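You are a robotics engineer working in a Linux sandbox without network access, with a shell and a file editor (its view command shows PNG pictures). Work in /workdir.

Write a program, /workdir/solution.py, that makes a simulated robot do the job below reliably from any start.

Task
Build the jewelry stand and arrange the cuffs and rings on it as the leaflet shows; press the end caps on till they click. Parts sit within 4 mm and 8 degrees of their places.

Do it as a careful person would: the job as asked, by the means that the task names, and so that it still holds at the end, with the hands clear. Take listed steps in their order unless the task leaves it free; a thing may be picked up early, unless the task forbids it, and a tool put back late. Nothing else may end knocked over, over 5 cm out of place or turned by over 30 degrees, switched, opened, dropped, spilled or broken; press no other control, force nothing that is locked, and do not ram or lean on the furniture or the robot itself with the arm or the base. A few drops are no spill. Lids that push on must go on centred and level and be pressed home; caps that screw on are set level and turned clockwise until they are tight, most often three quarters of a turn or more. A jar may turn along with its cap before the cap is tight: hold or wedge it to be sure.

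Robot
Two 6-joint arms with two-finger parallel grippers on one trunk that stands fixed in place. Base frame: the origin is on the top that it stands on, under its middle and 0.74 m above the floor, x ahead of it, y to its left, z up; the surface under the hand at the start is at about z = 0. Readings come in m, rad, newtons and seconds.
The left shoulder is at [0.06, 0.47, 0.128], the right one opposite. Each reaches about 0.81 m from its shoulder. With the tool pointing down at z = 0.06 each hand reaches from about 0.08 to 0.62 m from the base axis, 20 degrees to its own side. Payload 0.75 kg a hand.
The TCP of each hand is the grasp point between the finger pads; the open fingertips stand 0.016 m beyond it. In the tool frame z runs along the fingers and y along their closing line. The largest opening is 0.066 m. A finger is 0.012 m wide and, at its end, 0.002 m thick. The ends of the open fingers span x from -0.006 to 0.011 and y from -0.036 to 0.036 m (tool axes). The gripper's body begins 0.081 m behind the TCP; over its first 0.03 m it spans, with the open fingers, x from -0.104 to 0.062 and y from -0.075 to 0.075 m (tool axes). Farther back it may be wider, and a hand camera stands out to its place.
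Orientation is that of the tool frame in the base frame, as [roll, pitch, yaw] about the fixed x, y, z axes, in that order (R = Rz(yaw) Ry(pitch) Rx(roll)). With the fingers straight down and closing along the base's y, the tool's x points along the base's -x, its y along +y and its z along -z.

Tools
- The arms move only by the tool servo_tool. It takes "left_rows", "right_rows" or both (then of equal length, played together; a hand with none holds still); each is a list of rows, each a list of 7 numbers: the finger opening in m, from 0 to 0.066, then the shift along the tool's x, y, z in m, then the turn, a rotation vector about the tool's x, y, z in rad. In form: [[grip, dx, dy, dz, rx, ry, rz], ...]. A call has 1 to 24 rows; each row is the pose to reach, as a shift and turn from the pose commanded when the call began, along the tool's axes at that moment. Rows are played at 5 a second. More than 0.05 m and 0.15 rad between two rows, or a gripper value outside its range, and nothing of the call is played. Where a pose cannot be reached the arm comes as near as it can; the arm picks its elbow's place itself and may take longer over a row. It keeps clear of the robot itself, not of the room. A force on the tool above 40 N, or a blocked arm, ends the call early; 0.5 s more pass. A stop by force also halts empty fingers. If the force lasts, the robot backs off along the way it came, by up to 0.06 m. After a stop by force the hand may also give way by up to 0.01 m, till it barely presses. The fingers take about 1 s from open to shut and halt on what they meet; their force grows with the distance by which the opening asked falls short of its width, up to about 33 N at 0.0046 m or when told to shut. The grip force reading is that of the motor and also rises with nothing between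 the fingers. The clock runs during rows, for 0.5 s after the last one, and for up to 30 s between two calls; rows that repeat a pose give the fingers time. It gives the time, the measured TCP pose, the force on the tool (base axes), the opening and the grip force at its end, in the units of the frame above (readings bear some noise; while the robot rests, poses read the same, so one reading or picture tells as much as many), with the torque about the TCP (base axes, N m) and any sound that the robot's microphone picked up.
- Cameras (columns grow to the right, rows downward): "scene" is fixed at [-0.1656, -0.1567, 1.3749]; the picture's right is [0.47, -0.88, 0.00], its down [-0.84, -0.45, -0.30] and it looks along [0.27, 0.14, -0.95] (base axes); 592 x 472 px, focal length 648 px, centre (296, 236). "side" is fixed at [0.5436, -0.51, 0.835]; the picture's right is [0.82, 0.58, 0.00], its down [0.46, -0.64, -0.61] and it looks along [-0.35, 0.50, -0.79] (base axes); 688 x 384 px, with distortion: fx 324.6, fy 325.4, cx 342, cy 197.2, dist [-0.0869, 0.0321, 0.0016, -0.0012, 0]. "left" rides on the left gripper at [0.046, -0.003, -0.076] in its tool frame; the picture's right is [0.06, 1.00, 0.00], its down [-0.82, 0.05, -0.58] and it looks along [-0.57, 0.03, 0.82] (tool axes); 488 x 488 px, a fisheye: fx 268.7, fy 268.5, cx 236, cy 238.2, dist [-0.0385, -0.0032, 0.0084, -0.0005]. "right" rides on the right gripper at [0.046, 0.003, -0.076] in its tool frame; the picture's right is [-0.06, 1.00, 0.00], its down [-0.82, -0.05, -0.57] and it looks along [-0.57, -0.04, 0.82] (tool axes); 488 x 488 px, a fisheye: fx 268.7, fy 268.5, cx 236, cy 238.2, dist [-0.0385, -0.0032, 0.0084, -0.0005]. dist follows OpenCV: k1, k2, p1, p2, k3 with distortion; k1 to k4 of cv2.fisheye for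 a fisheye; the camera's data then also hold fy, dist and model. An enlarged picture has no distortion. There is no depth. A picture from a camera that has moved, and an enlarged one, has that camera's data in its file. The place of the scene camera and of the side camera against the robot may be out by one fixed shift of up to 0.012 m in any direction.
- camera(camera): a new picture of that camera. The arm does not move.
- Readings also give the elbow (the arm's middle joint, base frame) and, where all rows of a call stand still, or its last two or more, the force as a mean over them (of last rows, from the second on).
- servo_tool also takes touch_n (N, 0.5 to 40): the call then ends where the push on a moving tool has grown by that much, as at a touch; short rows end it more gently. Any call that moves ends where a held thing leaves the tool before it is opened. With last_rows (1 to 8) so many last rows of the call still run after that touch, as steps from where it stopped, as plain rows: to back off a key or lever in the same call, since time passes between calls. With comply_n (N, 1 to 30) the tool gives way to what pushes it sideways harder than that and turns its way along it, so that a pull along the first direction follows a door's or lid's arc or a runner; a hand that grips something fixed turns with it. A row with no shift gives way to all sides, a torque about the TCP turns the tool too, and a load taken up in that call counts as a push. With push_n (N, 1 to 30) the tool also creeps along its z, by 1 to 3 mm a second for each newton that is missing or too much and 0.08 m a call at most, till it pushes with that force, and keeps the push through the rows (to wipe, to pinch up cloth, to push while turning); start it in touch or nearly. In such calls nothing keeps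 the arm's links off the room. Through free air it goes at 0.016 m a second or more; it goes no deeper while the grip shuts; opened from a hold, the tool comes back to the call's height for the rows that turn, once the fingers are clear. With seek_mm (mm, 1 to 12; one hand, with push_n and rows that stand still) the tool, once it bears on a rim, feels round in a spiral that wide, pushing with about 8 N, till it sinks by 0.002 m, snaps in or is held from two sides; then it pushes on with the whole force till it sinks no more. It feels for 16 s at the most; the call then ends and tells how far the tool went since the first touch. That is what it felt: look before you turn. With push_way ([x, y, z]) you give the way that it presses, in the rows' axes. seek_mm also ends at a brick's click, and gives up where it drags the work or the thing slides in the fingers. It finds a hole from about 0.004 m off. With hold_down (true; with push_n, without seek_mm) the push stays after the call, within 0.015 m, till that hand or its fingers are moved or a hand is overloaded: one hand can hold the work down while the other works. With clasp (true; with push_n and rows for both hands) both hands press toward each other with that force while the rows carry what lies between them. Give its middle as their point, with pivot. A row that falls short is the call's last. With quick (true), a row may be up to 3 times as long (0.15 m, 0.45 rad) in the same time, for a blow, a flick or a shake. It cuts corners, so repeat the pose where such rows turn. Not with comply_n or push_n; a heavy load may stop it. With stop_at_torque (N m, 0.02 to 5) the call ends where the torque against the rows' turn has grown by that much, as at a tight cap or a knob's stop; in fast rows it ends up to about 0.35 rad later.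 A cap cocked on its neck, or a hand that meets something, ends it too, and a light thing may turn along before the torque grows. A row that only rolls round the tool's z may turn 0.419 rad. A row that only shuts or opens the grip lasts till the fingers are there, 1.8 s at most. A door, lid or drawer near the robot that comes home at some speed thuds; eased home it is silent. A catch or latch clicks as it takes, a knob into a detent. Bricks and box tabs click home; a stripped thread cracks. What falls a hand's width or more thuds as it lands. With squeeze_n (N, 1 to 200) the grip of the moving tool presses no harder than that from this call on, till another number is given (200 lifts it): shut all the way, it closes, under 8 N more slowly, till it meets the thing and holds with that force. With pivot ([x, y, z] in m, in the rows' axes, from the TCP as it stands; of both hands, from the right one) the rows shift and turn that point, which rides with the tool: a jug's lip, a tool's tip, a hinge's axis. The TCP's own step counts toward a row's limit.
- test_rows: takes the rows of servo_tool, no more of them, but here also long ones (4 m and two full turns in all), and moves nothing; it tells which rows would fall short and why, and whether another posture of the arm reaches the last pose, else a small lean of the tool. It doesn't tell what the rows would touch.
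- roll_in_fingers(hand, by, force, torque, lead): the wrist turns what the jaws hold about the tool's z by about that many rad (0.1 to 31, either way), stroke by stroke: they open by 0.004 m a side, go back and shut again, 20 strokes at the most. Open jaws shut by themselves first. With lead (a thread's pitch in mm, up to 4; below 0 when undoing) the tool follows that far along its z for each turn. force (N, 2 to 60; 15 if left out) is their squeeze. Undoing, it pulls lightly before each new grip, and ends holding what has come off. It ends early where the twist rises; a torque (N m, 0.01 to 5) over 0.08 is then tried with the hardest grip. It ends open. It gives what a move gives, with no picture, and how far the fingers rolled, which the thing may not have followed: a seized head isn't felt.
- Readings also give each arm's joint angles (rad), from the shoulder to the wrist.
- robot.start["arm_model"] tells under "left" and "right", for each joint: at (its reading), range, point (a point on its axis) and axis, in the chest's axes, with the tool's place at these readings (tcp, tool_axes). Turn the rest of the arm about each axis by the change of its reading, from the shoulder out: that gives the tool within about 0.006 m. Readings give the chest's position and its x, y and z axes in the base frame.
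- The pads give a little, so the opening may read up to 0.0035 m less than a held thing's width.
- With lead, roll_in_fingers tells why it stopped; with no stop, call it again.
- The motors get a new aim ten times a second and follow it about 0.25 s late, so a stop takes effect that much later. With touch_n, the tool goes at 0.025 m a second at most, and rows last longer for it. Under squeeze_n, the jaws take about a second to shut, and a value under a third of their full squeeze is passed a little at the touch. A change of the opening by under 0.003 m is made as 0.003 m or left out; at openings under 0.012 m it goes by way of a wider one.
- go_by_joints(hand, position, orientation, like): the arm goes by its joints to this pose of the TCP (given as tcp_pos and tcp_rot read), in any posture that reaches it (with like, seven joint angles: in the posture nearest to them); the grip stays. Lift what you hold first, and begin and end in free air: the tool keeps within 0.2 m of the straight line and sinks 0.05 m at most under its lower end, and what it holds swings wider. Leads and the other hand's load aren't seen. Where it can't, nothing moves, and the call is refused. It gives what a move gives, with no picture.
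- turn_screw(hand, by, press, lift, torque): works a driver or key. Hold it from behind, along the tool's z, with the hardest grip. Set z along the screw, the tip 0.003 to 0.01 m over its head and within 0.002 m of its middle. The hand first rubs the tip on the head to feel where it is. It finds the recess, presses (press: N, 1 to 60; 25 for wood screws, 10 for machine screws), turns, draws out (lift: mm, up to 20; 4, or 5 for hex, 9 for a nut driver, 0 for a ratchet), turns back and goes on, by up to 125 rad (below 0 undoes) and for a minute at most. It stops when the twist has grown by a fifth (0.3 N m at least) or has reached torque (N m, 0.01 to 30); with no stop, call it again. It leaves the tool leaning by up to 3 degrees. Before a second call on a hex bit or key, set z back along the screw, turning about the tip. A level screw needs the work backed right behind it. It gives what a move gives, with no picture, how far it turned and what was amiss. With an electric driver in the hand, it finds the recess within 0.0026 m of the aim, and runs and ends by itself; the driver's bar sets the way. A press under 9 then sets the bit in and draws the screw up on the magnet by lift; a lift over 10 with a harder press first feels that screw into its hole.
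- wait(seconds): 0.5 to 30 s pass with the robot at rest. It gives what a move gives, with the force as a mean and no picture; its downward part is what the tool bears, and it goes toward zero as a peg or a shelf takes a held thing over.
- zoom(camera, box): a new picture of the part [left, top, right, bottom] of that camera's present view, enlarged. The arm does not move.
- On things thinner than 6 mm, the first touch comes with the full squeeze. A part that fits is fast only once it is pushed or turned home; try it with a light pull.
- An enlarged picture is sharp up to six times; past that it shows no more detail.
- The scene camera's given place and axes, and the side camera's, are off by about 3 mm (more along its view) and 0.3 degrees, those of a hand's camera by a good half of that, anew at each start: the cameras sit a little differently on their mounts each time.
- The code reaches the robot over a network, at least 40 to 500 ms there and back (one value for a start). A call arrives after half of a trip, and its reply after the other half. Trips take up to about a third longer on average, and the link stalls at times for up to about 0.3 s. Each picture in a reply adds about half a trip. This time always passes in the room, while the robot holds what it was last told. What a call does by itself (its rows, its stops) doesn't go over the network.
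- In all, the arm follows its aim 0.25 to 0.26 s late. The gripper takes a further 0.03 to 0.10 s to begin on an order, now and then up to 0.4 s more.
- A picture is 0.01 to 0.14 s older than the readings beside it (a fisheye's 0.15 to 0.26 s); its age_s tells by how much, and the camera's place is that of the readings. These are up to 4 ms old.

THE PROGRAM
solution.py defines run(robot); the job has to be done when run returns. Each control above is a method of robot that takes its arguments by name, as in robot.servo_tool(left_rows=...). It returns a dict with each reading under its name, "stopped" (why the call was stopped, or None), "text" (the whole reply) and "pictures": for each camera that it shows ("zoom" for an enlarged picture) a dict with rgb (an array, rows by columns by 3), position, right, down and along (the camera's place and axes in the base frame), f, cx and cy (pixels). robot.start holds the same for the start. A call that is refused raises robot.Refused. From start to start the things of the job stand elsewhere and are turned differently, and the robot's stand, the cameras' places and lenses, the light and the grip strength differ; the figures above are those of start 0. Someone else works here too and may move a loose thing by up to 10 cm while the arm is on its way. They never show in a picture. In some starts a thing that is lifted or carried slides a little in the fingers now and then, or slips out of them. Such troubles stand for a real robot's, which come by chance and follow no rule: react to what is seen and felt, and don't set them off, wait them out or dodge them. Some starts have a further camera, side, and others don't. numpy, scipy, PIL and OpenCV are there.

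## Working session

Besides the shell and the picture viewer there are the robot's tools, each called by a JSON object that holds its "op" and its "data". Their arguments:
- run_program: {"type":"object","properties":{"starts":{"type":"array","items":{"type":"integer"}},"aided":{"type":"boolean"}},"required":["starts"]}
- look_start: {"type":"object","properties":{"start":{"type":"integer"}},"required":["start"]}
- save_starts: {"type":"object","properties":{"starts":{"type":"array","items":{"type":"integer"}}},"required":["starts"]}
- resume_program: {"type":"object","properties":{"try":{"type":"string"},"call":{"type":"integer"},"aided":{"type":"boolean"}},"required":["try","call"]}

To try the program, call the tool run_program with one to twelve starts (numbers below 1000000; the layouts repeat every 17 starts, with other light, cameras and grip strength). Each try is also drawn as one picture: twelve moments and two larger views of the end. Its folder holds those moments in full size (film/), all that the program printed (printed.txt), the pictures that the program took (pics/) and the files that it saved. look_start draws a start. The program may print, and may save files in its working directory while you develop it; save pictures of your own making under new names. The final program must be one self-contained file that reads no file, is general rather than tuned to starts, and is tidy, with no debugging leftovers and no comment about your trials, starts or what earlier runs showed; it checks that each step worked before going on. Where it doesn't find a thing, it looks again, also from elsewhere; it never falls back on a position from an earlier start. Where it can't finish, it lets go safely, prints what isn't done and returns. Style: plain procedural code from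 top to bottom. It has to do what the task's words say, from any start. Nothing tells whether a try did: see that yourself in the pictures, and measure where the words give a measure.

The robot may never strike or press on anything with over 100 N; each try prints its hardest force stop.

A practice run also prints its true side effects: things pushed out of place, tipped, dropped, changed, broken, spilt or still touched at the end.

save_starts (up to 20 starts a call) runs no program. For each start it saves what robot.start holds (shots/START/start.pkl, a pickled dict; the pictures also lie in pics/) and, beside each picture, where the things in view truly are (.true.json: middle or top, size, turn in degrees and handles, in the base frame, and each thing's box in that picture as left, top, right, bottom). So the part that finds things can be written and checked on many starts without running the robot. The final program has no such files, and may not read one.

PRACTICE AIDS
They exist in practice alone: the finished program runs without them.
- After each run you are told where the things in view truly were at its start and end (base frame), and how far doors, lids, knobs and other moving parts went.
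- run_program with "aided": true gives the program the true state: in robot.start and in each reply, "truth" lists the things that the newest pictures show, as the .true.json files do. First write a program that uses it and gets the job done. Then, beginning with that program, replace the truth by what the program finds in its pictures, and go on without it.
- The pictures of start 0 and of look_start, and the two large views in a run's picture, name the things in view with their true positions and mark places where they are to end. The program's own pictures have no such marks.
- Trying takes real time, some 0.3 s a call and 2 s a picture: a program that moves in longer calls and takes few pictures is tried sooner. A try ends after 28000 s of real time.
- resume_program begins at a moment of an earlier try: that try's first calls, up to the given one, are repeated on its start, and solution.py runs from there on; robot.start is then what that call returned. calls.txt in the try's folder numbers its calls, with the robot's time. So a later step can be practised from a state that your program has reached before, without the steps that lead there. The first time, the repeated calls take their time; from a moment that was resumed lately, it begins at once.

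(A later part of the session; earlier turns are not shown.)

```bash
cd /workdir; tail -n +151 v/truth.txt | sed 's/\[0.016, 0.036, 0.11\]//; s/\[0.016, 0.055, 0.047\]//; s/\[0.022, 0.021, 0.009\]//; s/\[0.022, 0.042, 0.014\]//; s/\[0.015, 0.015, 0.066\]//; s/\[0.05, 0.05, 0.026\]//; s/\[0.186, 0.032, 0.032\]//; s/^ *//'
```

```text
pink earring dish [0.179, -0.041, 0.021]  -168.0 21 [-0.002, 0.043] 
brass end cap [0.311, 0.119, 0.016]  152.0 0 [0.009, 0.023] 
brass end cap [0.211, 0.27, 0.016]  101.0 0 [0.009, 0.023] 
== 9 ['scene', 'right', 'left', 'side'] [ 0.4133 -0.2447  1.0183] 439.9 (472, 592, 3) 268.7 (488, 488, 3) [0.3559, 0.219, 0.2253] [0.3341, -0.1095, 0.2248] [0.06, 0.47, -0.048] [-0.0001, 0.0001, 0.1279]
walnut upright [0.399, 0.326, 0.064]  176.0 0 [0.009, 0.119] 
walnut upright [0.454, 0.39, 0.064]  113.0 0 [0.009, 0.119] 
velvet bar [0.36, 0.305, 0.025]  -90.0 0 [0.009, 0.041] 
gold cuff [0.23, -0.127, 0.033]  -169.0 0 [0.009, 0.056] 
silver cuff [0.159, 0.025, 0.008]  -53.0 90 [0.0, 0.016] 
black cuff [0.329, -0.306, 0.033]  -164.0 0 [0.009, 0.056] 
teal cuff [0.469, -0.293, 0.033]  63.0 0 [0.009, 0.056] 
ring cone [0.45, -0.12, 0.047]  -90.0 0 [0.014, 0.08] 
ring cone [0.45, -0.175, 0.047]  -90.0 0 [0.014, 0.08] 
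gold ring [0.22, 0.045, 0.014]  111.0 0 [0.009, 0.018] 
red ring [0.226, -0.319, 0.014]  -104.0 0 [0.009, 0.018] 
silver ring [0.086, 0.007, 0.005]  105.0 0 [0.0, 0.009] 
green ring [0.465, -0.082, 0.014]  118.0 0 [0.009, 0.018] 
pink earring dish [0.2, 0.161, 0.022]  127.0 0 [0.009, 0.035] 
brass end cap [0.305, 0.239, 0.016]  -54.0 0 [0.009, 0.023] 
brass end cap [0.226, 0.367, 0.016]  112.0 0 [0.009, 0.023] 
== 10 ['scene', 'right', 'left', 'side'] [ 0.4237 -0.1535  1.071 ] 430.2 (472, 592, 3) 268.7 (488, 488, 3) [0.3226, 0.1447, 0.225] [0.3189, -0.1495, 0.225] [0.06, 0.47, -0.048] [0.0, 0.0001, 0.1279]
walnut upright [0.305, 0.368, 0.064]  8.0 0 [0.009, 0.119] 
walnut upright [0.253, 0.068, 0.064]  -11.0 0 [0.009, 0.119] 
velvet bar [0.171, 0.249, 0.023]  -122.0 5 [-0.002, 0.047] 
gold cuff [0.411, -0.394, 0.028]  -169.0 13 [-0.002, 0.057] 
silver cuff [0.282, -0.247, 0.033]  172.0 0 [0.009, 0.056] 
black cuff [0.297, -0.353, 0.033]  95.0 0 [0.009, 0.056] 
teal cuff [0.202, -0.049, 0.033]  -134.0 0 [0.009, 0.056] 
ring cone [0.45, -0.17, 0.047]  -90.0 0 [0.014, 0.08] 
ring cone [0.45, -0.225, 0.047]  -90.0 0 [0.014, 0.08] 
gold ring [0.455, -0.298, 0.014]  -44.0 0 [0.009, 0.018] 
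red ring [0.221, -0.24, 0.014]  -70.0 0 [0.009, 0.018] 
silver ring [0.335, -0.194, 0.014]  -68.0 0 [0.009, 0.018] 
green ring [0.196, 0.019, 0.014]  24.0 0 [0.009, 0.018] 
pink earring dish [0.179, -0.144, 0.021]  -74.0 22 [-0.003, 0.044] 
brass end cap [0.161, 0.082, 0.007]  -152.0 0 [0.0, 0.014] 
brass end cap [0.397, 0.37, 0.016]  171.0 0 [0.009, 0.023] 
== 11 ['scene', 'right', 'left', 'side'] [0.0637 0.0658 1.4856] 648.4 (472, 592, 3) 268.7 (488, 488, 3) [0.2798, 0.071, 0.2685] [0.3196, -0.1472, 0.225] [0.06, 0.47, -0.048] [-0.0, -0.0003, 0.1279]
walnut upright [0.369, 0.489, 0.013]  90.0 94 [0.0, 0.026] 
walnut upright [0.275, 0.266, 0.064]  -174.0 0 [0.009, 0.119] 
velvet bar [0.281, 0.394, 0.025]  -97.0 34 [0.003, 0.047] 
gold cuff [0.415, -0.342, 0.028]  -150.0 13 [-0.002, 0.057] 
silver cuff [0.198, -0.087, 0.033]  149.0 0 [0.009, 0.056] 
black cuff [0.38, -0.105, 0.033]  -136.0 0 [0.009, 0.056] 
teal cuff [0.349, -0.216, 0.033]  7.0 0 [0.009, 0.056] 
ring cone [0.45, -0.12, 0.047]  -90.0 0 [0.014, 0.08] 
ring cone [0.45, -0.175, 0.047]  -90.0 0 [0.014, 0.08] 
gold ring [0.426, -0.279, 0.014]  60.0 0 [0.009, 0.018] 
red ring [0.173, -0.239, 0.011]  94.0 90 [-0.005, 0.026] 
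silver ring [0.252, -0.003, 0.014]  142.0 0 [0.009, 0.018] 
green ring [0.224, -0.182, 0.014]  115.0 0 [0.009, 0.018] 
pink earring dish [0.21, 0.111, 0.022]  42.0 0 [0.009, 0.035] 
brass end cap [0.174, 0.23, 0.013]  -140.0 17 [0.0, 0.026] 
brass end cap [0.221, 0.323, 0.016]  -113.0 0 [0.009, 0.023] 
== 12 ['scene', 'right', 'left', 'side'] [-0.1304 -0.0947  1.408 ] 648.4 (472, 592, 3) 268.7 (488, 488, 3) [0.3476, 0.0587, 0.2231] [0.4224, -0.3687, 0.2264] [0.06, 0.47, -0.048] [-0.0001, 0.0001, 0.1279]
walnut upright [0.374, 0.235, 0.03]  179.0 87 [0.009, 0.051] 
walnut upright [0.261, 0.33, 0.017]  0.0 90 [0.009, 0.025] 
velvet bar [0.317, 0.369, 0.025]  -2.0 20 [0.005, 0.046] 
gold cuff [0.306, -0.288, 0.033]  -148.0 0 [0.009, 0.056] 
silver cuff [0.392, -0.273, 0.033]  168.0 0 [0.009, 0.056] 
black cuff [0.147, -0.208, 0.024]  150.0 0 [0.0, 0.047] 
teal cuff [0.286, -0.379, 0.028]  45.0 13 [-0.002, 0.057] 
ring cone [0.45, -0.17, 0.047]  -90.0 0 [0.014, 0.08] 
ring cone [0.45, -0.225, 0.047]  -90.0 0 [0.014, 0.08] 
gold ring [0.236, -0.245, 0.014]  41.0 0 [0.009, 0.018] 
red ring [0.193, -0.16, 0.014]  -109.0 0 [0.009, 0.018] 
silver ring [0.468, -0.342, 0.014]  -92.0 0 [0.009, 0.018] 
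green ring [0.146, -0.118, 0.005]  76.0 0 [0.0, 0.009] 
pink earring dish [0.241, -0.049, 0.022]  -26.0 0 [0.009, 0.035] 
brass end cap [0.235, 0.193, 0.016]  -16.0 0 [0.009, 0.023] 
brass end cap [0.201, 0.289, 0.016]  -131.0 0 [0.009, 0.023] 
== 13 ['scene', 'right', 'left', 'side'] [-0.2268 -0.1134  1.3634] 648.4 (472, 592, 3) 268.7 (488, 488, 3) [0.3359, 0.1092, 0.2536] [0.3585, -0.2137, 0.2255] [0.06, 0.47, -0.048] [-0.0001, -0.0002, 0.1281]
walnut upright [0.204, 0.262, 0.064]  -75.0 0 [0.009, 0.119] 
walnut upright [0.284, 0.398, 0.064]  87.0 0 [0.009, 0.119] 
velvet bar [0.36, 0.305, 0.025]  -90.0 0 [0.009, 0.041] 
gold cuff [0.385, -0.151, 0.033]  -73.0 0 [0.009, 0.056] 
silver cuff [0.235, 0.187, 0.033]  36.0 0 [0.009, 0.056] 
black cuff [0.273, -0.083, 0.033]  -179.0 0 [0.009, 0.056] 
teal cuff [0.192, -0.152, 0.028]  -94.0 13 [-0.002, 0.057] 
ring cone [0.45, -0.12, 0.047]  -90.0 0 [0.014, 0.08] 
ring cone [0.45, -0.175, 0.047]  -90.0 0 [0.014, 0.08] 
gold ring [0.187, -0.28, 0.014]  42.0 0 [0.009, 0.018] 
red ring [0.301, -0.32, 0.014]  -32.0 0 [0.009, 0.018] 
silver ring [0.434, -0.316, 0.014]  121.0 0 [0.009, 0.018] 
green ring [0.474, -0.211, 0.014]  -97.0 0 [0.009, 0.018] 
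pink earring dish [0.174, 0.057, 0.019]  -152.0 17 [-0.003, 0.041] 
brass end cap [0.163, 0.189, 0.012]  -81.0 13 [0.0, 0.023] 
brass end cap [0.228, 0.404, 0.016]  -54.0 0 [0.009, 0.023] 
== 14 ['scene', 'right', 'left', 'side'] [-0.0717 -0.0654  1.0471] 571.3 (472, 592, 3) 268.7 (488, 488, 3) [0.3225, 0.1458, 0.2713] [0.3588, -0.2132, 0.2252] [0.06, 0.47, -0.048] [0.0001, 0.0001, 0.1281]
walnut upright [0.188, 0.187, 0.064]  0.0 0 [0.009, 0.119] 
walnut upright [0.232, 0.361, 0.064]  -106.0 0 [0.009, 0.119] 
velvet bar [0.36, 0.255, 0.025]  -90.0 0 [0.009, 0.041] 
gold cuff [0.414, -0.371, 0.028]  -159.0 13 [-0.002, 0.057] 
silver cuff [0.157, -0.206, 0.024]  95.0 0 [0.0, 0.047] 
black cuff [0.213, -0.357, 0.033]  -71.0 0 [0.009, 0.056] 
teal cuff [0.278, -0.251, 0.033]  89.0 0 [0.009, 0.056] 
ring cone [0.45, -0.17, 0.047]  -90.0 0 [0.014, 0.08] 
ring cone [0.45, -0.225, 0.047]  -90.0 0 [0.014, 0.08] 
gold ring [0.221, 0.113, 0.014]  22.0 0 [0.009, 0.018] 
red ring [0.385, -0.237, 0.014]  -177.0 0 [0.009, 0.018] 
silver ring [0.177, -0.115, 0.01]  72.0 31 [-0.001, 0.021] 
green ring [0.292, -0.217, 0.014]  -101.0 0 [0.009, 0.018] 
pink earring dish [0.196, -0.035, 0.022]  102.0 0 [0.009, 0.035] 
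brass end cap [0.188, 0.288, 0.016]  -67.0 0 [0.009, 0.023] 
brass end cap [0.404, 0.359, 0.016]  -168.0 0 [0.009, 0.023] 
== 15 ['scene', 'right', 'left', 'side'] [ 0.5075 -0.1308  1.0266] 505.7 (472, 592, 3) 268.7 (488, 488, 3) [0.3404, 0.0923, 0.2241] [0.3176, -0.1528, 0.2252] [0.06, 0.47, -0.048] [-0.0, 0.0, 0.128]
walnut upright [0.398, 0.313, 0.064]  170.0 0 [0.009, 0.119] 
walnut upright [0.333, 0.3, 0.064]  166.0 0 [0.009, 0.119] 
velvet bar [0.059, 0.139, 0.016]  97.0 82 [-0.002, 0.034] 
gold cuff [0.21, -0.256, 0.033]  -120.0 0 [0.009, 0.056] 
silver cuff [0.267, -0.318, 0.028]  173.0 13 [-0.002, 0.057] 
black cuff [0.159, -0.021, 0.024]  86.0 0 [0.0, 0.047] 
teal cuff [0.394, -0.341, 0.028]  -40.0 13 [-0.002, 0.057] 
ring cone [0.45, -0.12, 0.047]  -90.0 0 [0.014, 0.08] 
ring cone [0.45, -0.175, 0.047]  -90.0 0 [0.014, 0.08] 
gold ring [0.46, -0.26, 0.014]  7.0 0 [0.009, 0.018] 
red ring [0.331, -0.125, 0.014]  -167.0 0 [0.009, 0.018] 
silver ring [0.24, -0.122, 0.014]  -166.0 0 [0.009, 0.018] 
green ring [0.447, -0.21, 0.014]  16.0 0 [0.009, 0.018] 
pink earring dish [0.246, 0.013, 0.022]  93.0 0 [0.009, 0.035] 
brass end cap [0.243, -0.052, 0.016]  -71.0 0 [0.009, 0.023] 
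brass end cap [0.257, 0.38, 0.016]  168.0 0 [0.009, 0.023] 
== 16 ['scene', 'right', 'left', 'side'] [-0.0764  0.0042  1.0652] 626.5 (472, 592, 3) 268.7 (488, 488, 3) [0.3478, 0.0577, 0.2235] [0.2974, -0.295, 0.316] [0.06, 0.47, -0.048] [0.0001, 0.0, 0.1279]
walnut upright [0.289, 0.284, 0.064]  162.0 0 [0.009, 0.119] 
walnut upright [0.439, 0.141, 0.035]  -168.0 90 [0.027, 0.043] 
velvet bar [0.363, 0.318, 0.025]  -93.0 7 [0.007, 0.043] 
gold cuff [0.181, -0.166, 0.028]  120.0 13 [-0.002, 0.057] 
silver cuff [0.427, -0.34, 0.033]  54.0 0 [0.009, 0.056] 
black cuff [0.22, -0.367, 0.033]  -162.0 0 [0.009, 0.056] 
teal cuff [0.287, -0.308, 0.033]  -2.0 0 [0.009, 0.056] 
ring cone [0.45, -0.22, 0.047]  -90.0 0 [0.014, 0.08] 
ring cone [0.45, -0.275, 0.047]  -90.0 0 [0.014, 0.08] 
gold ring [0.219, -0.304, 0.014]  162.0 0 [0.009, 0.018] 
red ring [0.412, -0.287, 0.014]  87.0 0 [0.009, 0.018] 
silver ring [0.349, -0.436, 0.01]  67.0 36 [-0.002, 0.022] 
green ring [0.283, -0.207, 0.014]  -73.0 0 [0.009, 0.018] 
pink earring dish [0.159, -0.285, 0.013]  -81.0 0 [0.0, 0.026] 
brass end cap [0.148, 0.033, 0.007]  61.0 0 [0.0, 0.014] 
brass end cap [0.176, 0.175, 0.013]  48.0 17 [0.0, 0.027] 
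```

```bash
cd /workdir; cat > solution.py <<'EOF'
import numpy as np
from PIL import Image
from scipy.spatial.transform import Rotation as Rot

def run(robot):
    print(robot.start.keys())
    print(robot.start.get('truth'))
    def save(r, name):
        for k,p in r['pictures'].items():
            Image.fromarray(p['rgb']).save(f'{name}_{k}.png')
            print(name,k,{a:(b.shape if a=='rgb' else b) for a,b in p.items()})
    r=robot.zoom(camera='left', box=[60,240,340,480]); save(r,'a'); print(r['text'])
    r=robot.zoom(camera='right', box=[240,250,420,440]); save(r,'b')
    rows_l=[[0.066,0,0.04*i,-0.02*i,0,0,0] for i in range(1,7)]
    rows_r=[[0.066,0,-0.04*i,-0.02*i,0,0,0] for i in range(1,7)]
    r=robot.servo_tool(left_rows=rows_l,right_rows=rows_r); print(r['text']); print(r.keys()); save(r,'c')
    r=robot.camera(camera='scene'); save(r,'d'); print(r['text'])
    r=robot.zoom(camera='scene', box=[270,0,500,180]); save(r,'e')
    for i,b in enumerate([[280,0,380,80],[370,10,470,90],[280,50,380,130],[360,70,460,150],[380,100,460,170],[265,130,395,230],[170,90,280,190]]):
        r=robot.zoom(camera='scene', box=b); save(r,'f%d'%i)
    print(r['text'])
EOF
```

```text
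(no output)
```

{"op": "run_program", "data": {"starts": [0], "aided": true}}

```text
start 0: the program ran to its end; ended at 9 s after 12 calls; force stops 0; side effects: none; picture: runs/002_start0/film.png
truly, at the start (base frame, m): walnut upright middle [0.299, 0.368, 0.064], turned 59.0 degrees; walnut upright middle [0.433, 0.373, 0.064], turned 38.0 degrees; velvet bar middle [0.36, 0.305, 0.025], turned -90.0 degrees; gold cuff middle [0.356, -0.174, 0.033], turned -170.0 degrees; silver cuff middle [0.269, 0.055, 0.033], turned -164.0 degrees; black cuff middle [0.315, -0.197, 0.033], turned 0.0 degrees; teal cuff middle [0.17, -0.197, 0.028], turned 108.0 degrees; ring cone middle [0.45, -0.12, 0.047], turned -90.0 degrees; ring cone middle [0.45, -0.175, 0.047], turned -90.0 degrees; gold ring middle [0.335, -0.289, 0.014], turned -168.0 degrees; red ring middle [0.446, -0.309, 0.014], turned -136.0 degrees; silver ring middle [0.152, 0.01, 0.005], turned 13.0 degrees; green ring middle [0.173, -0.25, 0.005], turned -41.0 degrees; pink earring dish middle [0.251, 0.257, 0.022], turned -106.0 degrees; brass end cap middle [0.163, 0.239, 0.012], turned 133.0 degrees; brass end cap middle [0.216, 0.347, 0.016], turned 165.0 degrees
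truly, at the end (base frame, m): walnut upright middle [0.299, 0.368, 0.064], turned 59.0 degrees; walnut upright middle [0.433, 0.373, 0.064], turned 38.0 degrees; velvet bar middle [0.36, 0.305, 0.025], turned -90.0 degrees; gold cuff middle [0.356, -0.174, 0.033], turned -170.0 degrees; silver cuff middle [0.269, 0.055, 0.033], turned -164.0 degrees; black cuff middle [0.315, -0.197, 0.033], turned 0.0 degrees; teal cuff middle [0.17, -0.197, 0.028], turned 108.0 degrees; ring cone middle [0.45, -0.12, 0.047], turned -90.0 degrees; ring cone middle [0.45, -0.175, 0.047], turned -90.0 degrees; gold ring middle [0.335, -0.289, 0.014], turned -168.0 degrees; red ring middle [0.446, -0.309, 0.014], turned -136.0 degrees; silver ring middle [0.152, 0.01, 0.005], turned 13.0 degrees; green ring middle [0.173, -0.25, 0.005], turned -41.0 degrees; pink earring dish middle [0.251, 0.257, 0.022], turned -106.0 degrees; brass end cap middle [0.163, 0.239, 0.012], turned 133.0 degrees; brass end cap middle [0.216, 0.347, 0.016], turned 165.0 degrees
 z of", 'chest position', 'chest axes', 'truth', 'pictures'])
d scene {'position': array([-0.1656, -0.1567,  1.3749]), 'right': array([ 0.475, -0.88 ,  0.   ]), 'down': array([-0.8384, -0.4526, -0.3036]), 'along': array([ 0.2672,  0.1442, -0.9528]), 'f': 648.4, 'cx': 296.0, 'cy': 236.0, 'age_s': 0.066, 'rgb': (472, 592, 3)}
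taken
e zoom {'position': array([-0.1656, -0.1567,  1.3749]), 'right': array([ 0.475, -0.88 ,  0.   ]), 'down': array([-0.8384, -0.4526, -0.3036]), 'along': array([ 0.2672,  0.1442, -0.9528]), 'f': 1668.9, 'cx': 66.9, 'cy': 607.4, 'age_s': 0.102, 'rgb': (472, 592, 3)}
f0 zoom {'position': array([-0.1656, -0.1567,  1.3749]), 'right': array([ 0.475, -0.88 ,  0.   ]), 'down': array([-0.8384, -0.4526, -0.3036]), 'along': array([ 0.2672,  0.1442, -0.9528]), 'f': 3825.6, 'cx': 95.4, 'cy': 1392.4, 'age_s': 0.109, 'rgb': (472, 592, 3)}
f1 zoom {'position': array([-0.1656, -0.1567,  1.3749]), 'right': array([ 0.475, -0.88 ,  0.   ]), 'down': array([-0.8384, -0.4526, -0.3036]), 'along': array([ 0.2672,  0.1442, -0.9528]), 'f': 3825.6, 'cx': -435.6, 'cy': 1333.4, 'age_s': 0.079, 'rgb': (472, 592, 3)}
f2 zoom {'position': array([-0.1656, -0.1567,  1.3749]), 'right': array([ 0.475, -0.88 ,  0.   ]), 'down': array([-0.8384, -0.4526, -0.3036]), 'along': array([ 0.2672,  0.1442, -0.9528]), 'f': 3825.6, 'cx': 95.4, 'cy': 1097.4, 'age_s': 0.105, 'rgb': (472, 592, 3)}
f3 zoom {'position': array([-0.1656, -0.1567,  1.3749]), 'right': array([ 0.475, -0.88 ,  0.   ]), 'down': array([-0.8384, -0.4526, -0.3036]), 'along': array([ 0.2672,  0.1442, -0.9528]), 'f': 3825.6, 'cx': -376.6, 'cy': 979.4, 'age_s': 0.075, 'rgb': (472, 592, 3)}
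f4 zoom {'position': array([-0.1656, -0.1567,  1.3749]), 'right': array([ 0.475, -0.88 ,  0.   ]), 'down': array([-0.8384, -0.4526, -0.3036]), 'along': array([ 0.2672,  0.1442, -0.9528]), 'f': 4372.1, 'cx': -540.1, 'cy': 917.0, 'age_s': 0.081, 'rgb': (472, 592, 3)}
f5 zoom {'position': array([-0.1656, -0.1567,  1.3749]), 'right': array([ 0.475, -0.88 ,  0.   ]), 'down': array([-0.8384, -0.4526, -0.3036]), 'along': array([ 0.2672,  0.1442, -0.9528]), 'f': 2952.7, 'cx': 141.2, 'cy': 491.0, 'age_s': 0.107, 'rgb': (472, 592, 3)}
f6 zoom {'position': array([-0.1656, -0.1567,  1.3749]), 'right': array([ 0.475, -0.88 ,  0.   ]), 'down': array([-0.8384, -0.4526, -0.3036]), 'along': array([ 0.2672,  0.1442, -0.9528]), 'f': 3060.5, 'cx': 631.1, 'cy': 689.1, 'age_s': 0.087, 'rgb': (472, 592, 3)}
4.72 times; it has an f, cx and cy of its own
```

```bash
cd /workdir; ls -R runs/002_start0; head -c 6000 runs/002_start0/printed.txt | tail -c 3800; cat runs/002_start0/calls.txt
```

```text
runs/002_start0:
a_zoom.png
b_zoom.png
calls.txt
d_scene.png
e_zoom.png
f0_zoom.png
f1_zoom.png
f2_zoom.png
f3_zoom.png
f4_zoom.png
f5_zoom.png
f6_zoom.png
film
film.png
pics
printed.txt
solution.py

runs/002_start0/film:
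00_0s.png
01_0s.png
02_4s.png
03_4s.png
04_4s.png
05_4s.png
06_9s.png
07_9s.png
08_9s.png
09_9s.png
10_9s.png
11_9s.png

runs/002_start0/pics:
000_left.json
000_left.png
000_right.json
000_right.png
000_scene.json
000_scene.png
000_side.json
000_side.png
001_zoom.json
001_zoom.png
002_zoom.json
002_zoom.png
004_scene.json
004_scene.png
005_zoom.json
005_zoom.png
006_zoom.json
006_zoom.png
007_zoom.json
007_zoom.png
008_zoom.json
008_zoom.png
009_zoom.json
009_zoom.png
010_zoom.json
010_zoom.png
011_zoom.json
011_zoom.png
012_zoom.json
012_zoom.png
.009], 'yaw': -41.0, 'tilt': 0, 'foot_top_z': [0.0, 0.009]}, {'name': 'pink earring dish', 'centre': [0.251, 0.257, 0.022], 'size': [0.05, 0.05, 0.026], 'yaw': -106.0, 'tilt': 0, 'foot_top_z': [0.009, 0.035]}, {'name': 'brass end cap', 'centre': [0.163, 0.239, 0.012], 'size': [0.022, 0.042, 0.014], 'yaw': 133.0, 'tilt': 12, 'foot_top_z': [0.0, 0.023]}, {'name': 'brass end cap', 'centre': [0.216, 0.347, 0.016], 'size': [0.022, 0.042, 0.014], 'yaw': 165.0, 'tilt': 0, 'foot_top_z': [0.009, 0.023]}]
a zoom {'position': array([0.2848, 0.1215, 0.303 ]), 'right': array([-0.0558,  0.9982,  0.0182]), 'down': array([0.8256, 0.036 , 0.5631]), 'along': array([ 0.5615,  0.0464, -0.8262]), 'f': 175.5, 'cx': 376.2, 'cy': 111.4, 'age_s': 0.185, 'rgb': (488, 488, 3)}
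0.65 times; it has an f, cx and cy of its own
b zoom {'position': array([ 0.2751, -0.1424,  0.302 ]), 'right': array([ 0.054 ,  0.9984, -0.0175]), 'down': array([ 0.8258, -0.0347,  0.5628]), 'along': array([ 0.5613, -0.0449, -0.8263]), 'f': 387.7, 'cx': 10.8, 'cy': -17.3, 'age_s': 0.165, 'rgb': (488, 488, 3)}
clock: 3.2
left_tcp_pos: [0.3326, 0.3629, 0.3422]
left_tcp_rot: [3.133, -0.031, 3.14]
left_contact_force: [-0.2, 1.4, -1.2]
left_wrist_torque: [-0.08, -0.04, 0.07]
left_opening: 0.0659
left_grip_force: 0.1
left_joint angles: [0.372, -0.131, 0.0, 1.332, 0.003, 1.974, 0.372]
left_elbow: [0.0779, 0.463, 0.4331]
right_tcp_pos: [0.3256, -0.3848, 0.3434]
right_tcp_rot: [-3.131, -0.034, -3.138]
right_contact_force: [0.5, -0.3, -1.8]
right_wrist_torque: [0.06, 0.02, -0.06]
right_opening: 0.0659
right_grip_force: 0.0
right_joint angles: [0.311, -0.175, 0.0, 1.372, 0.0, 1.979, 0.305]
right_elbow: [0.0661, -0.4681, 0.4339]
left joints allow a turn about the tool's z of: [3.316, -2.618]
right joints allow a turn about the tool's z of: [2.618, -3.316]
chest position: [-0.0001, -0.0001, 0.1281]
chest axes: [[1.0, 0.0, 0.0], [0.0, 1.0, 0.0], [0.0, 0.0, 1.0]]
dict_keys(['stopped', 'text', 'clock', 'left_tcp_pos', 'left_tcp_rot', 'left_contact_force', 'left_wrist_torque', 'left_opening', 'left_grip_force', 'left_joint angles', 'left_elbow', 'right_tcp_pos', 'right_tcp_rot', 'right_contact_force', 'right_wrist_torque', 'right_opening', 'right_grip_force', 'right_joint angles', 'right_elbow', "left joints allow a turn about the tool's z of", "right joints allow a turn about the tool's z of", 'chest position', 'chest axes', 'truth', 'pictures'])
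d scene {'position': array([-0.1656, -0.1567,  1.3749]), 'right': array([ 0.475, -0.88 ,  0.   ]), 'down': array([-0.8384, -0.4526, -0.3036]), 'along': array([ 0.2672,  0.1442, -0.9528]), 'f': 648.4, 'cx': 296.0, 'cy': 236.0, 'age_s': 0.066, 'rgb': (472, 592, 3)}
taken
e zoom {'position': array([-0.1656, -0.1567,  1.3749]), 'right': array([ 0.475, -0.88 ,  0.   ]), 'down': array([-0.8384, -0.4526, -0.3036]), 'along': array([ 0.2672,  0.1442, -0.9528]), 'f': 1668.9, 'cx': 66.9, 'cy': 607.4, 'age_s': 0.102, 'rgb': (472, 592, 3)}
f0 zoom {'position': array([-0.1656, -0.1567,  1.3749]), 'right': array([ 0.475, -0.88 ,  0.   ]), 'down': array([-0.8384, -0.4526, -0.3036]), 'along': array([ 0.2672,  0.1442, -0.9528]), 'f': 3825.6, 'cx': 95.4, 'cy': 1392.4, 'age_s': 0.109, 'rgb': (472, 592, 3)}
f1 zoom {'position': array([-0.1656, -0.1567,  1.3749]), 'right': array([ 0.475, -0.88 ,  0.   ]), 'down': array([-0.8384, -0.4526, -0.3036]), 'along': array([ 0.2672,  0.1442, -0.9528]), 'f': 3825.6, 'cx': -435.6, 'cy': 1333.4, 'age_s': 0.079, 'rgb': (472, 592, 3)}
f2 zoom {'position': array([-0.1656, -0.1567,  1.3749]), 'right': array([ 0.475, -0.88 ,  0.   ]), 'down': array([-0.8384, -0.4526, -0.3036]), 'along': array([ 0.2672,  0.1442, -0.9528]), 'f': 3825.6, 'cx': 95.4, 'cy': 1097.4, 'age_s': 0.105, 'rgb': (472, 592, 3)}
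f3 zoom {'position': array([-0.1656, -0.1567,  1.31 0.2 s zoom
2 0.9 s zoom
3 3.2 s servo_tool
4 3.6 s camera
5 4.3 s zoom
6 5.0 s zoom
7 5.7 s zoom
8 6.3 s zoom
9 7.0 s zoom
10 7.7 s zoom
11 8.4 s zoom
12 9.1 s zoom
```

View /workdir/runs/002_start0/film.png

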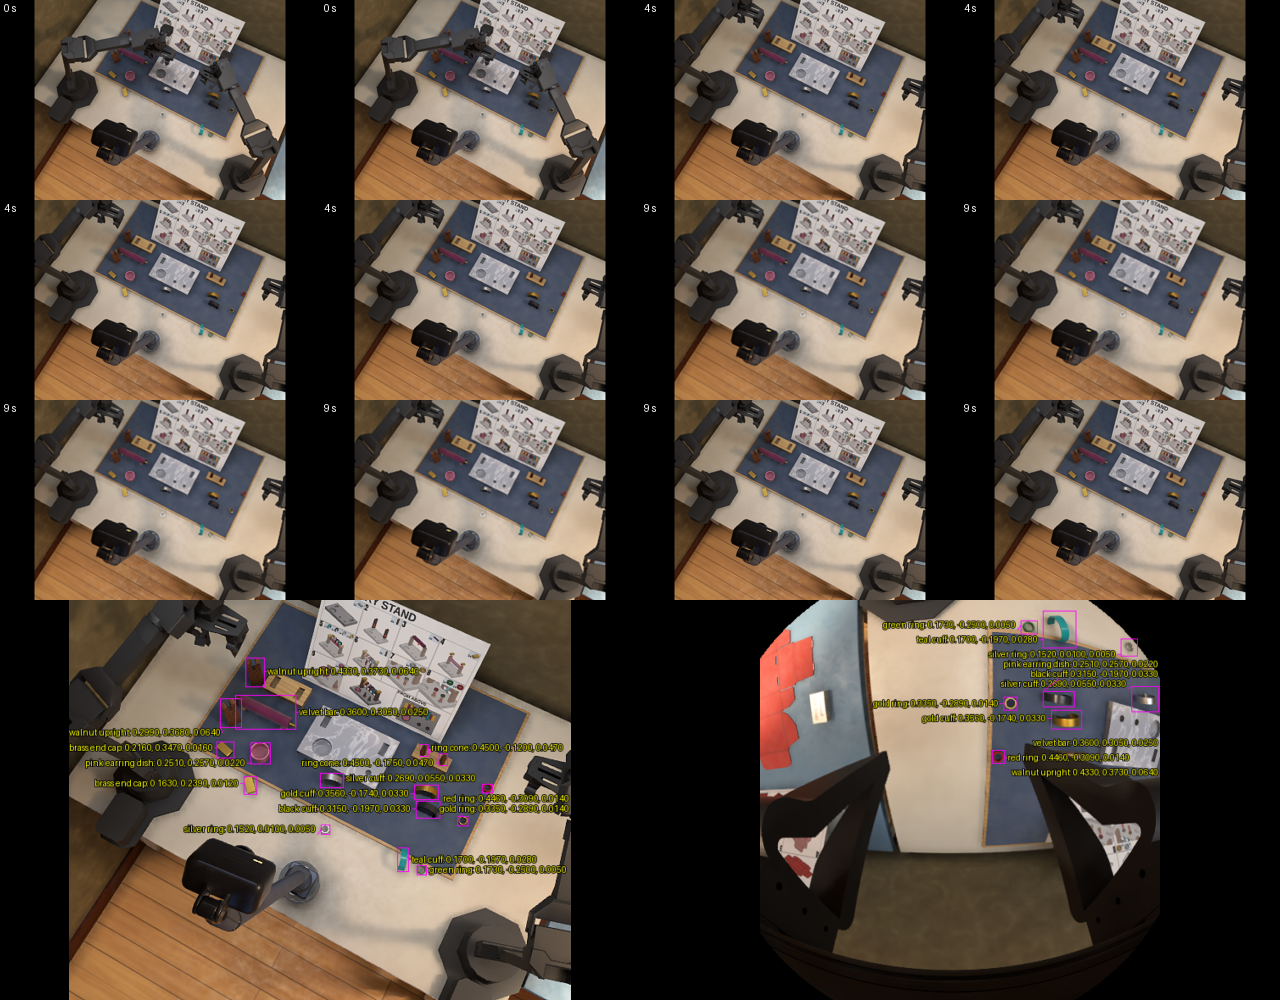

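```bash
cd /workdir; cat > mont.py <<'EOF'
import sys
from PIL import Image
def mont(files, out, cols=3, scale=1.0):
    ims=[Image.open(f).convert('RGB') if isinstance(f,str) else Image.fromarray(f) for f in files]
    ims=[im.resize((int(im.width*scale),int(im.height*scale)),Image.LANCZOS) for im in ims]
    w=max(i.width for i in ims);h=max(i.height for i in ims)
    rows=(len(ims)+cols-1)//cols
    W=Image.new('RGB',(w*min(cols,len(ims)),h*rows))
    for i,im in enumerate(ims): W.paste(im,((i%cols)*w,(i//cols)*h))
    W.save(out)
if __name__=='__main__':
    mont(sys.argv[4:],sys.argv[1],int(sys.argv[2]),float(sys.argv[3]))
EOF
cd runs/002_start0; python3 ../../mont.py ../../v/m.png 3 1 e_zoom.png f0_zoom.png f1_zoom.png f2_zoom.png f3_zoom.png f4_zoom.png f5_zoom.png f6_zoom.png b_zoom.png
```

```text
(no output)
```

View /workdir/v/m.png

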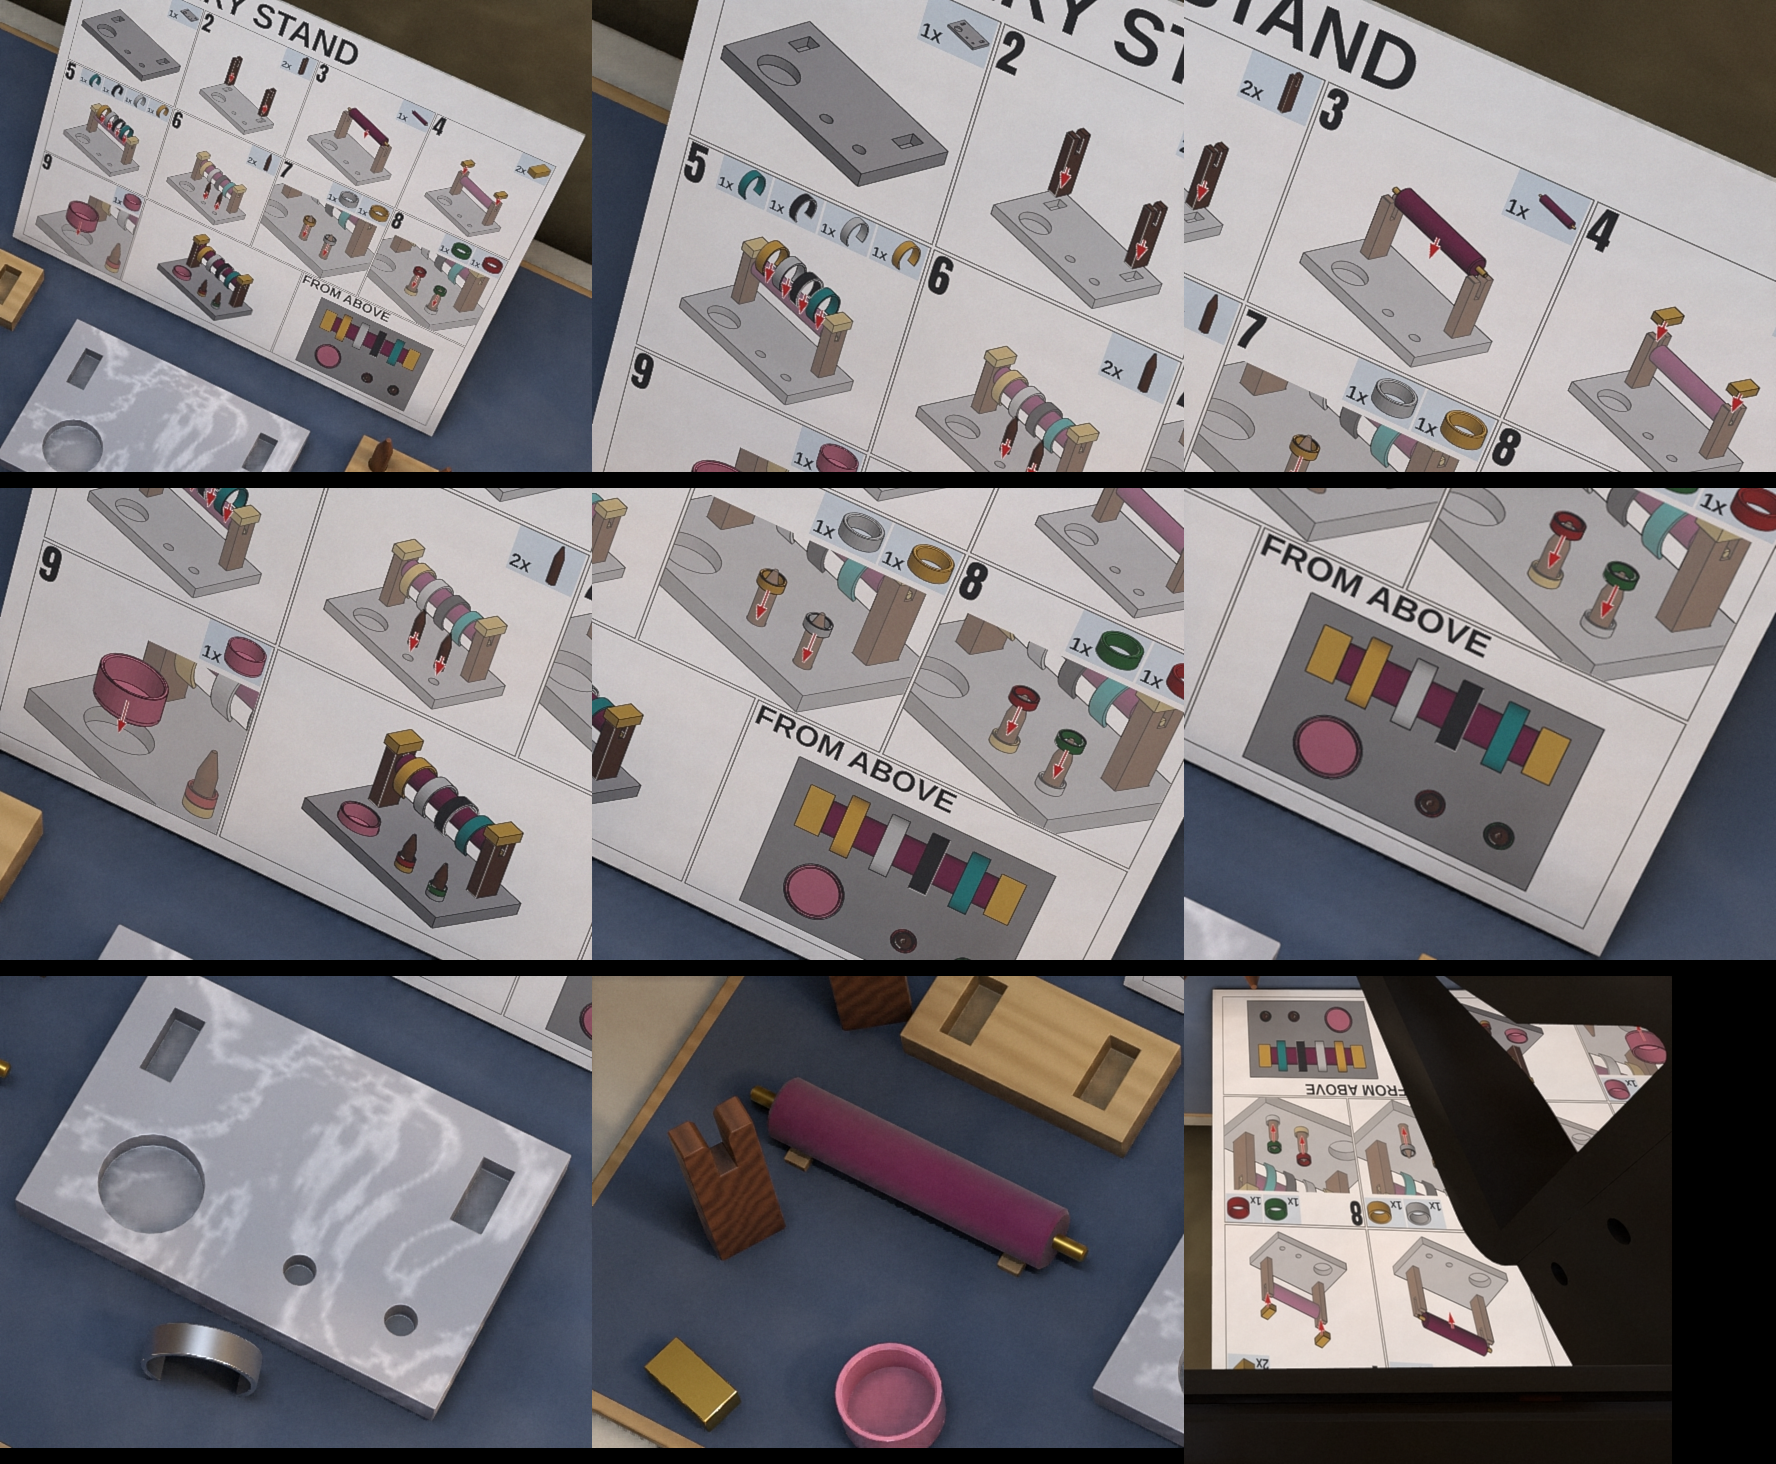

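```bash
cd /workdir; cat > solution.py <<'EOF'
import numpy as np, pickle, time, os
from scipy.spatial.transform import Rotation as Rot

def pose(r,h):
    return np.array(r[h+'_tcp_pos']), Rot.from_euler('xyz',r[h+'_tcp_rot']).as_matrix()
def proj(c,P):
    d=np.asarray(P)-c['position']
    z=d@c['along']
    return np.stack([c['f']*(d@c['right'])/z+c['cx'],c['f']*(d@c['down'])/z+c['cy']],-1)
def run(robot):
    t0=time.time()
    print(os.getcwd(), os.cpu_count(), os.path.exists('/workdir/mont.py'))
    out={}
    rows={}
    for h,s in (('left',1),('right',-1)):
        p,R=pose(robot.start,h)
        d=R.T@(np.array([0.28,0.47*s,0.33])-p)
        rows[h+'_rows']=[[0.066,*(d*i/14),0,0,0] for i in range(1,15)]
    r=robot.servo_tool(**rows); print(r['text'])
    out['truth']=r.get('truth')
    c=robot.camera(camera='scene')['pictures']['scene']
    out['scene']=c
    def zoom(P,half):
        u=proj(c,P); dist=(np.array(P)-c['position'])@c['along']
        hw=half*c['f']/dist; hh=hw*472/592
        box=[u[0]-hw,u[1]-hh,u[0]+hw,u[1]+hh]
        try:
            r=robot.zoom(camera='scene',box=[float(b) for b in box])
            return r['pictures']['zoom']
        except robot.Refused as e:
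            print('refused',box,e)
    T=robot.start['truth']
    cone=[t for t in T if t['name']=='ring cone'][0]['centre']
    out['leaf']=zoom([cone[0]+0.1,cone[1]+0.1,0.05],0.16)
    out['plate']=zoom([cone[0]-0.08,cone[1]+0.175,0.02],0.15)
    out['tiles']=[]
    for x in (0.12,0.36):
        for y in (-0.33,-0.11,0.11,0.33):
            out['tiles'].append(zoom([x,y,0.0],0.21))
    out['parts']=[]
    for t in T:
        if t['name']!='ring cone':
            out['parts'].append((t,zoom(t['centre'],0.125 if 'bar' in t['name'] else 0.09)))
    pickle.dump(out,open('data.pkl','wb'))
    print('real',time.time()-t0)
EOF
```

```text
(no output)
```

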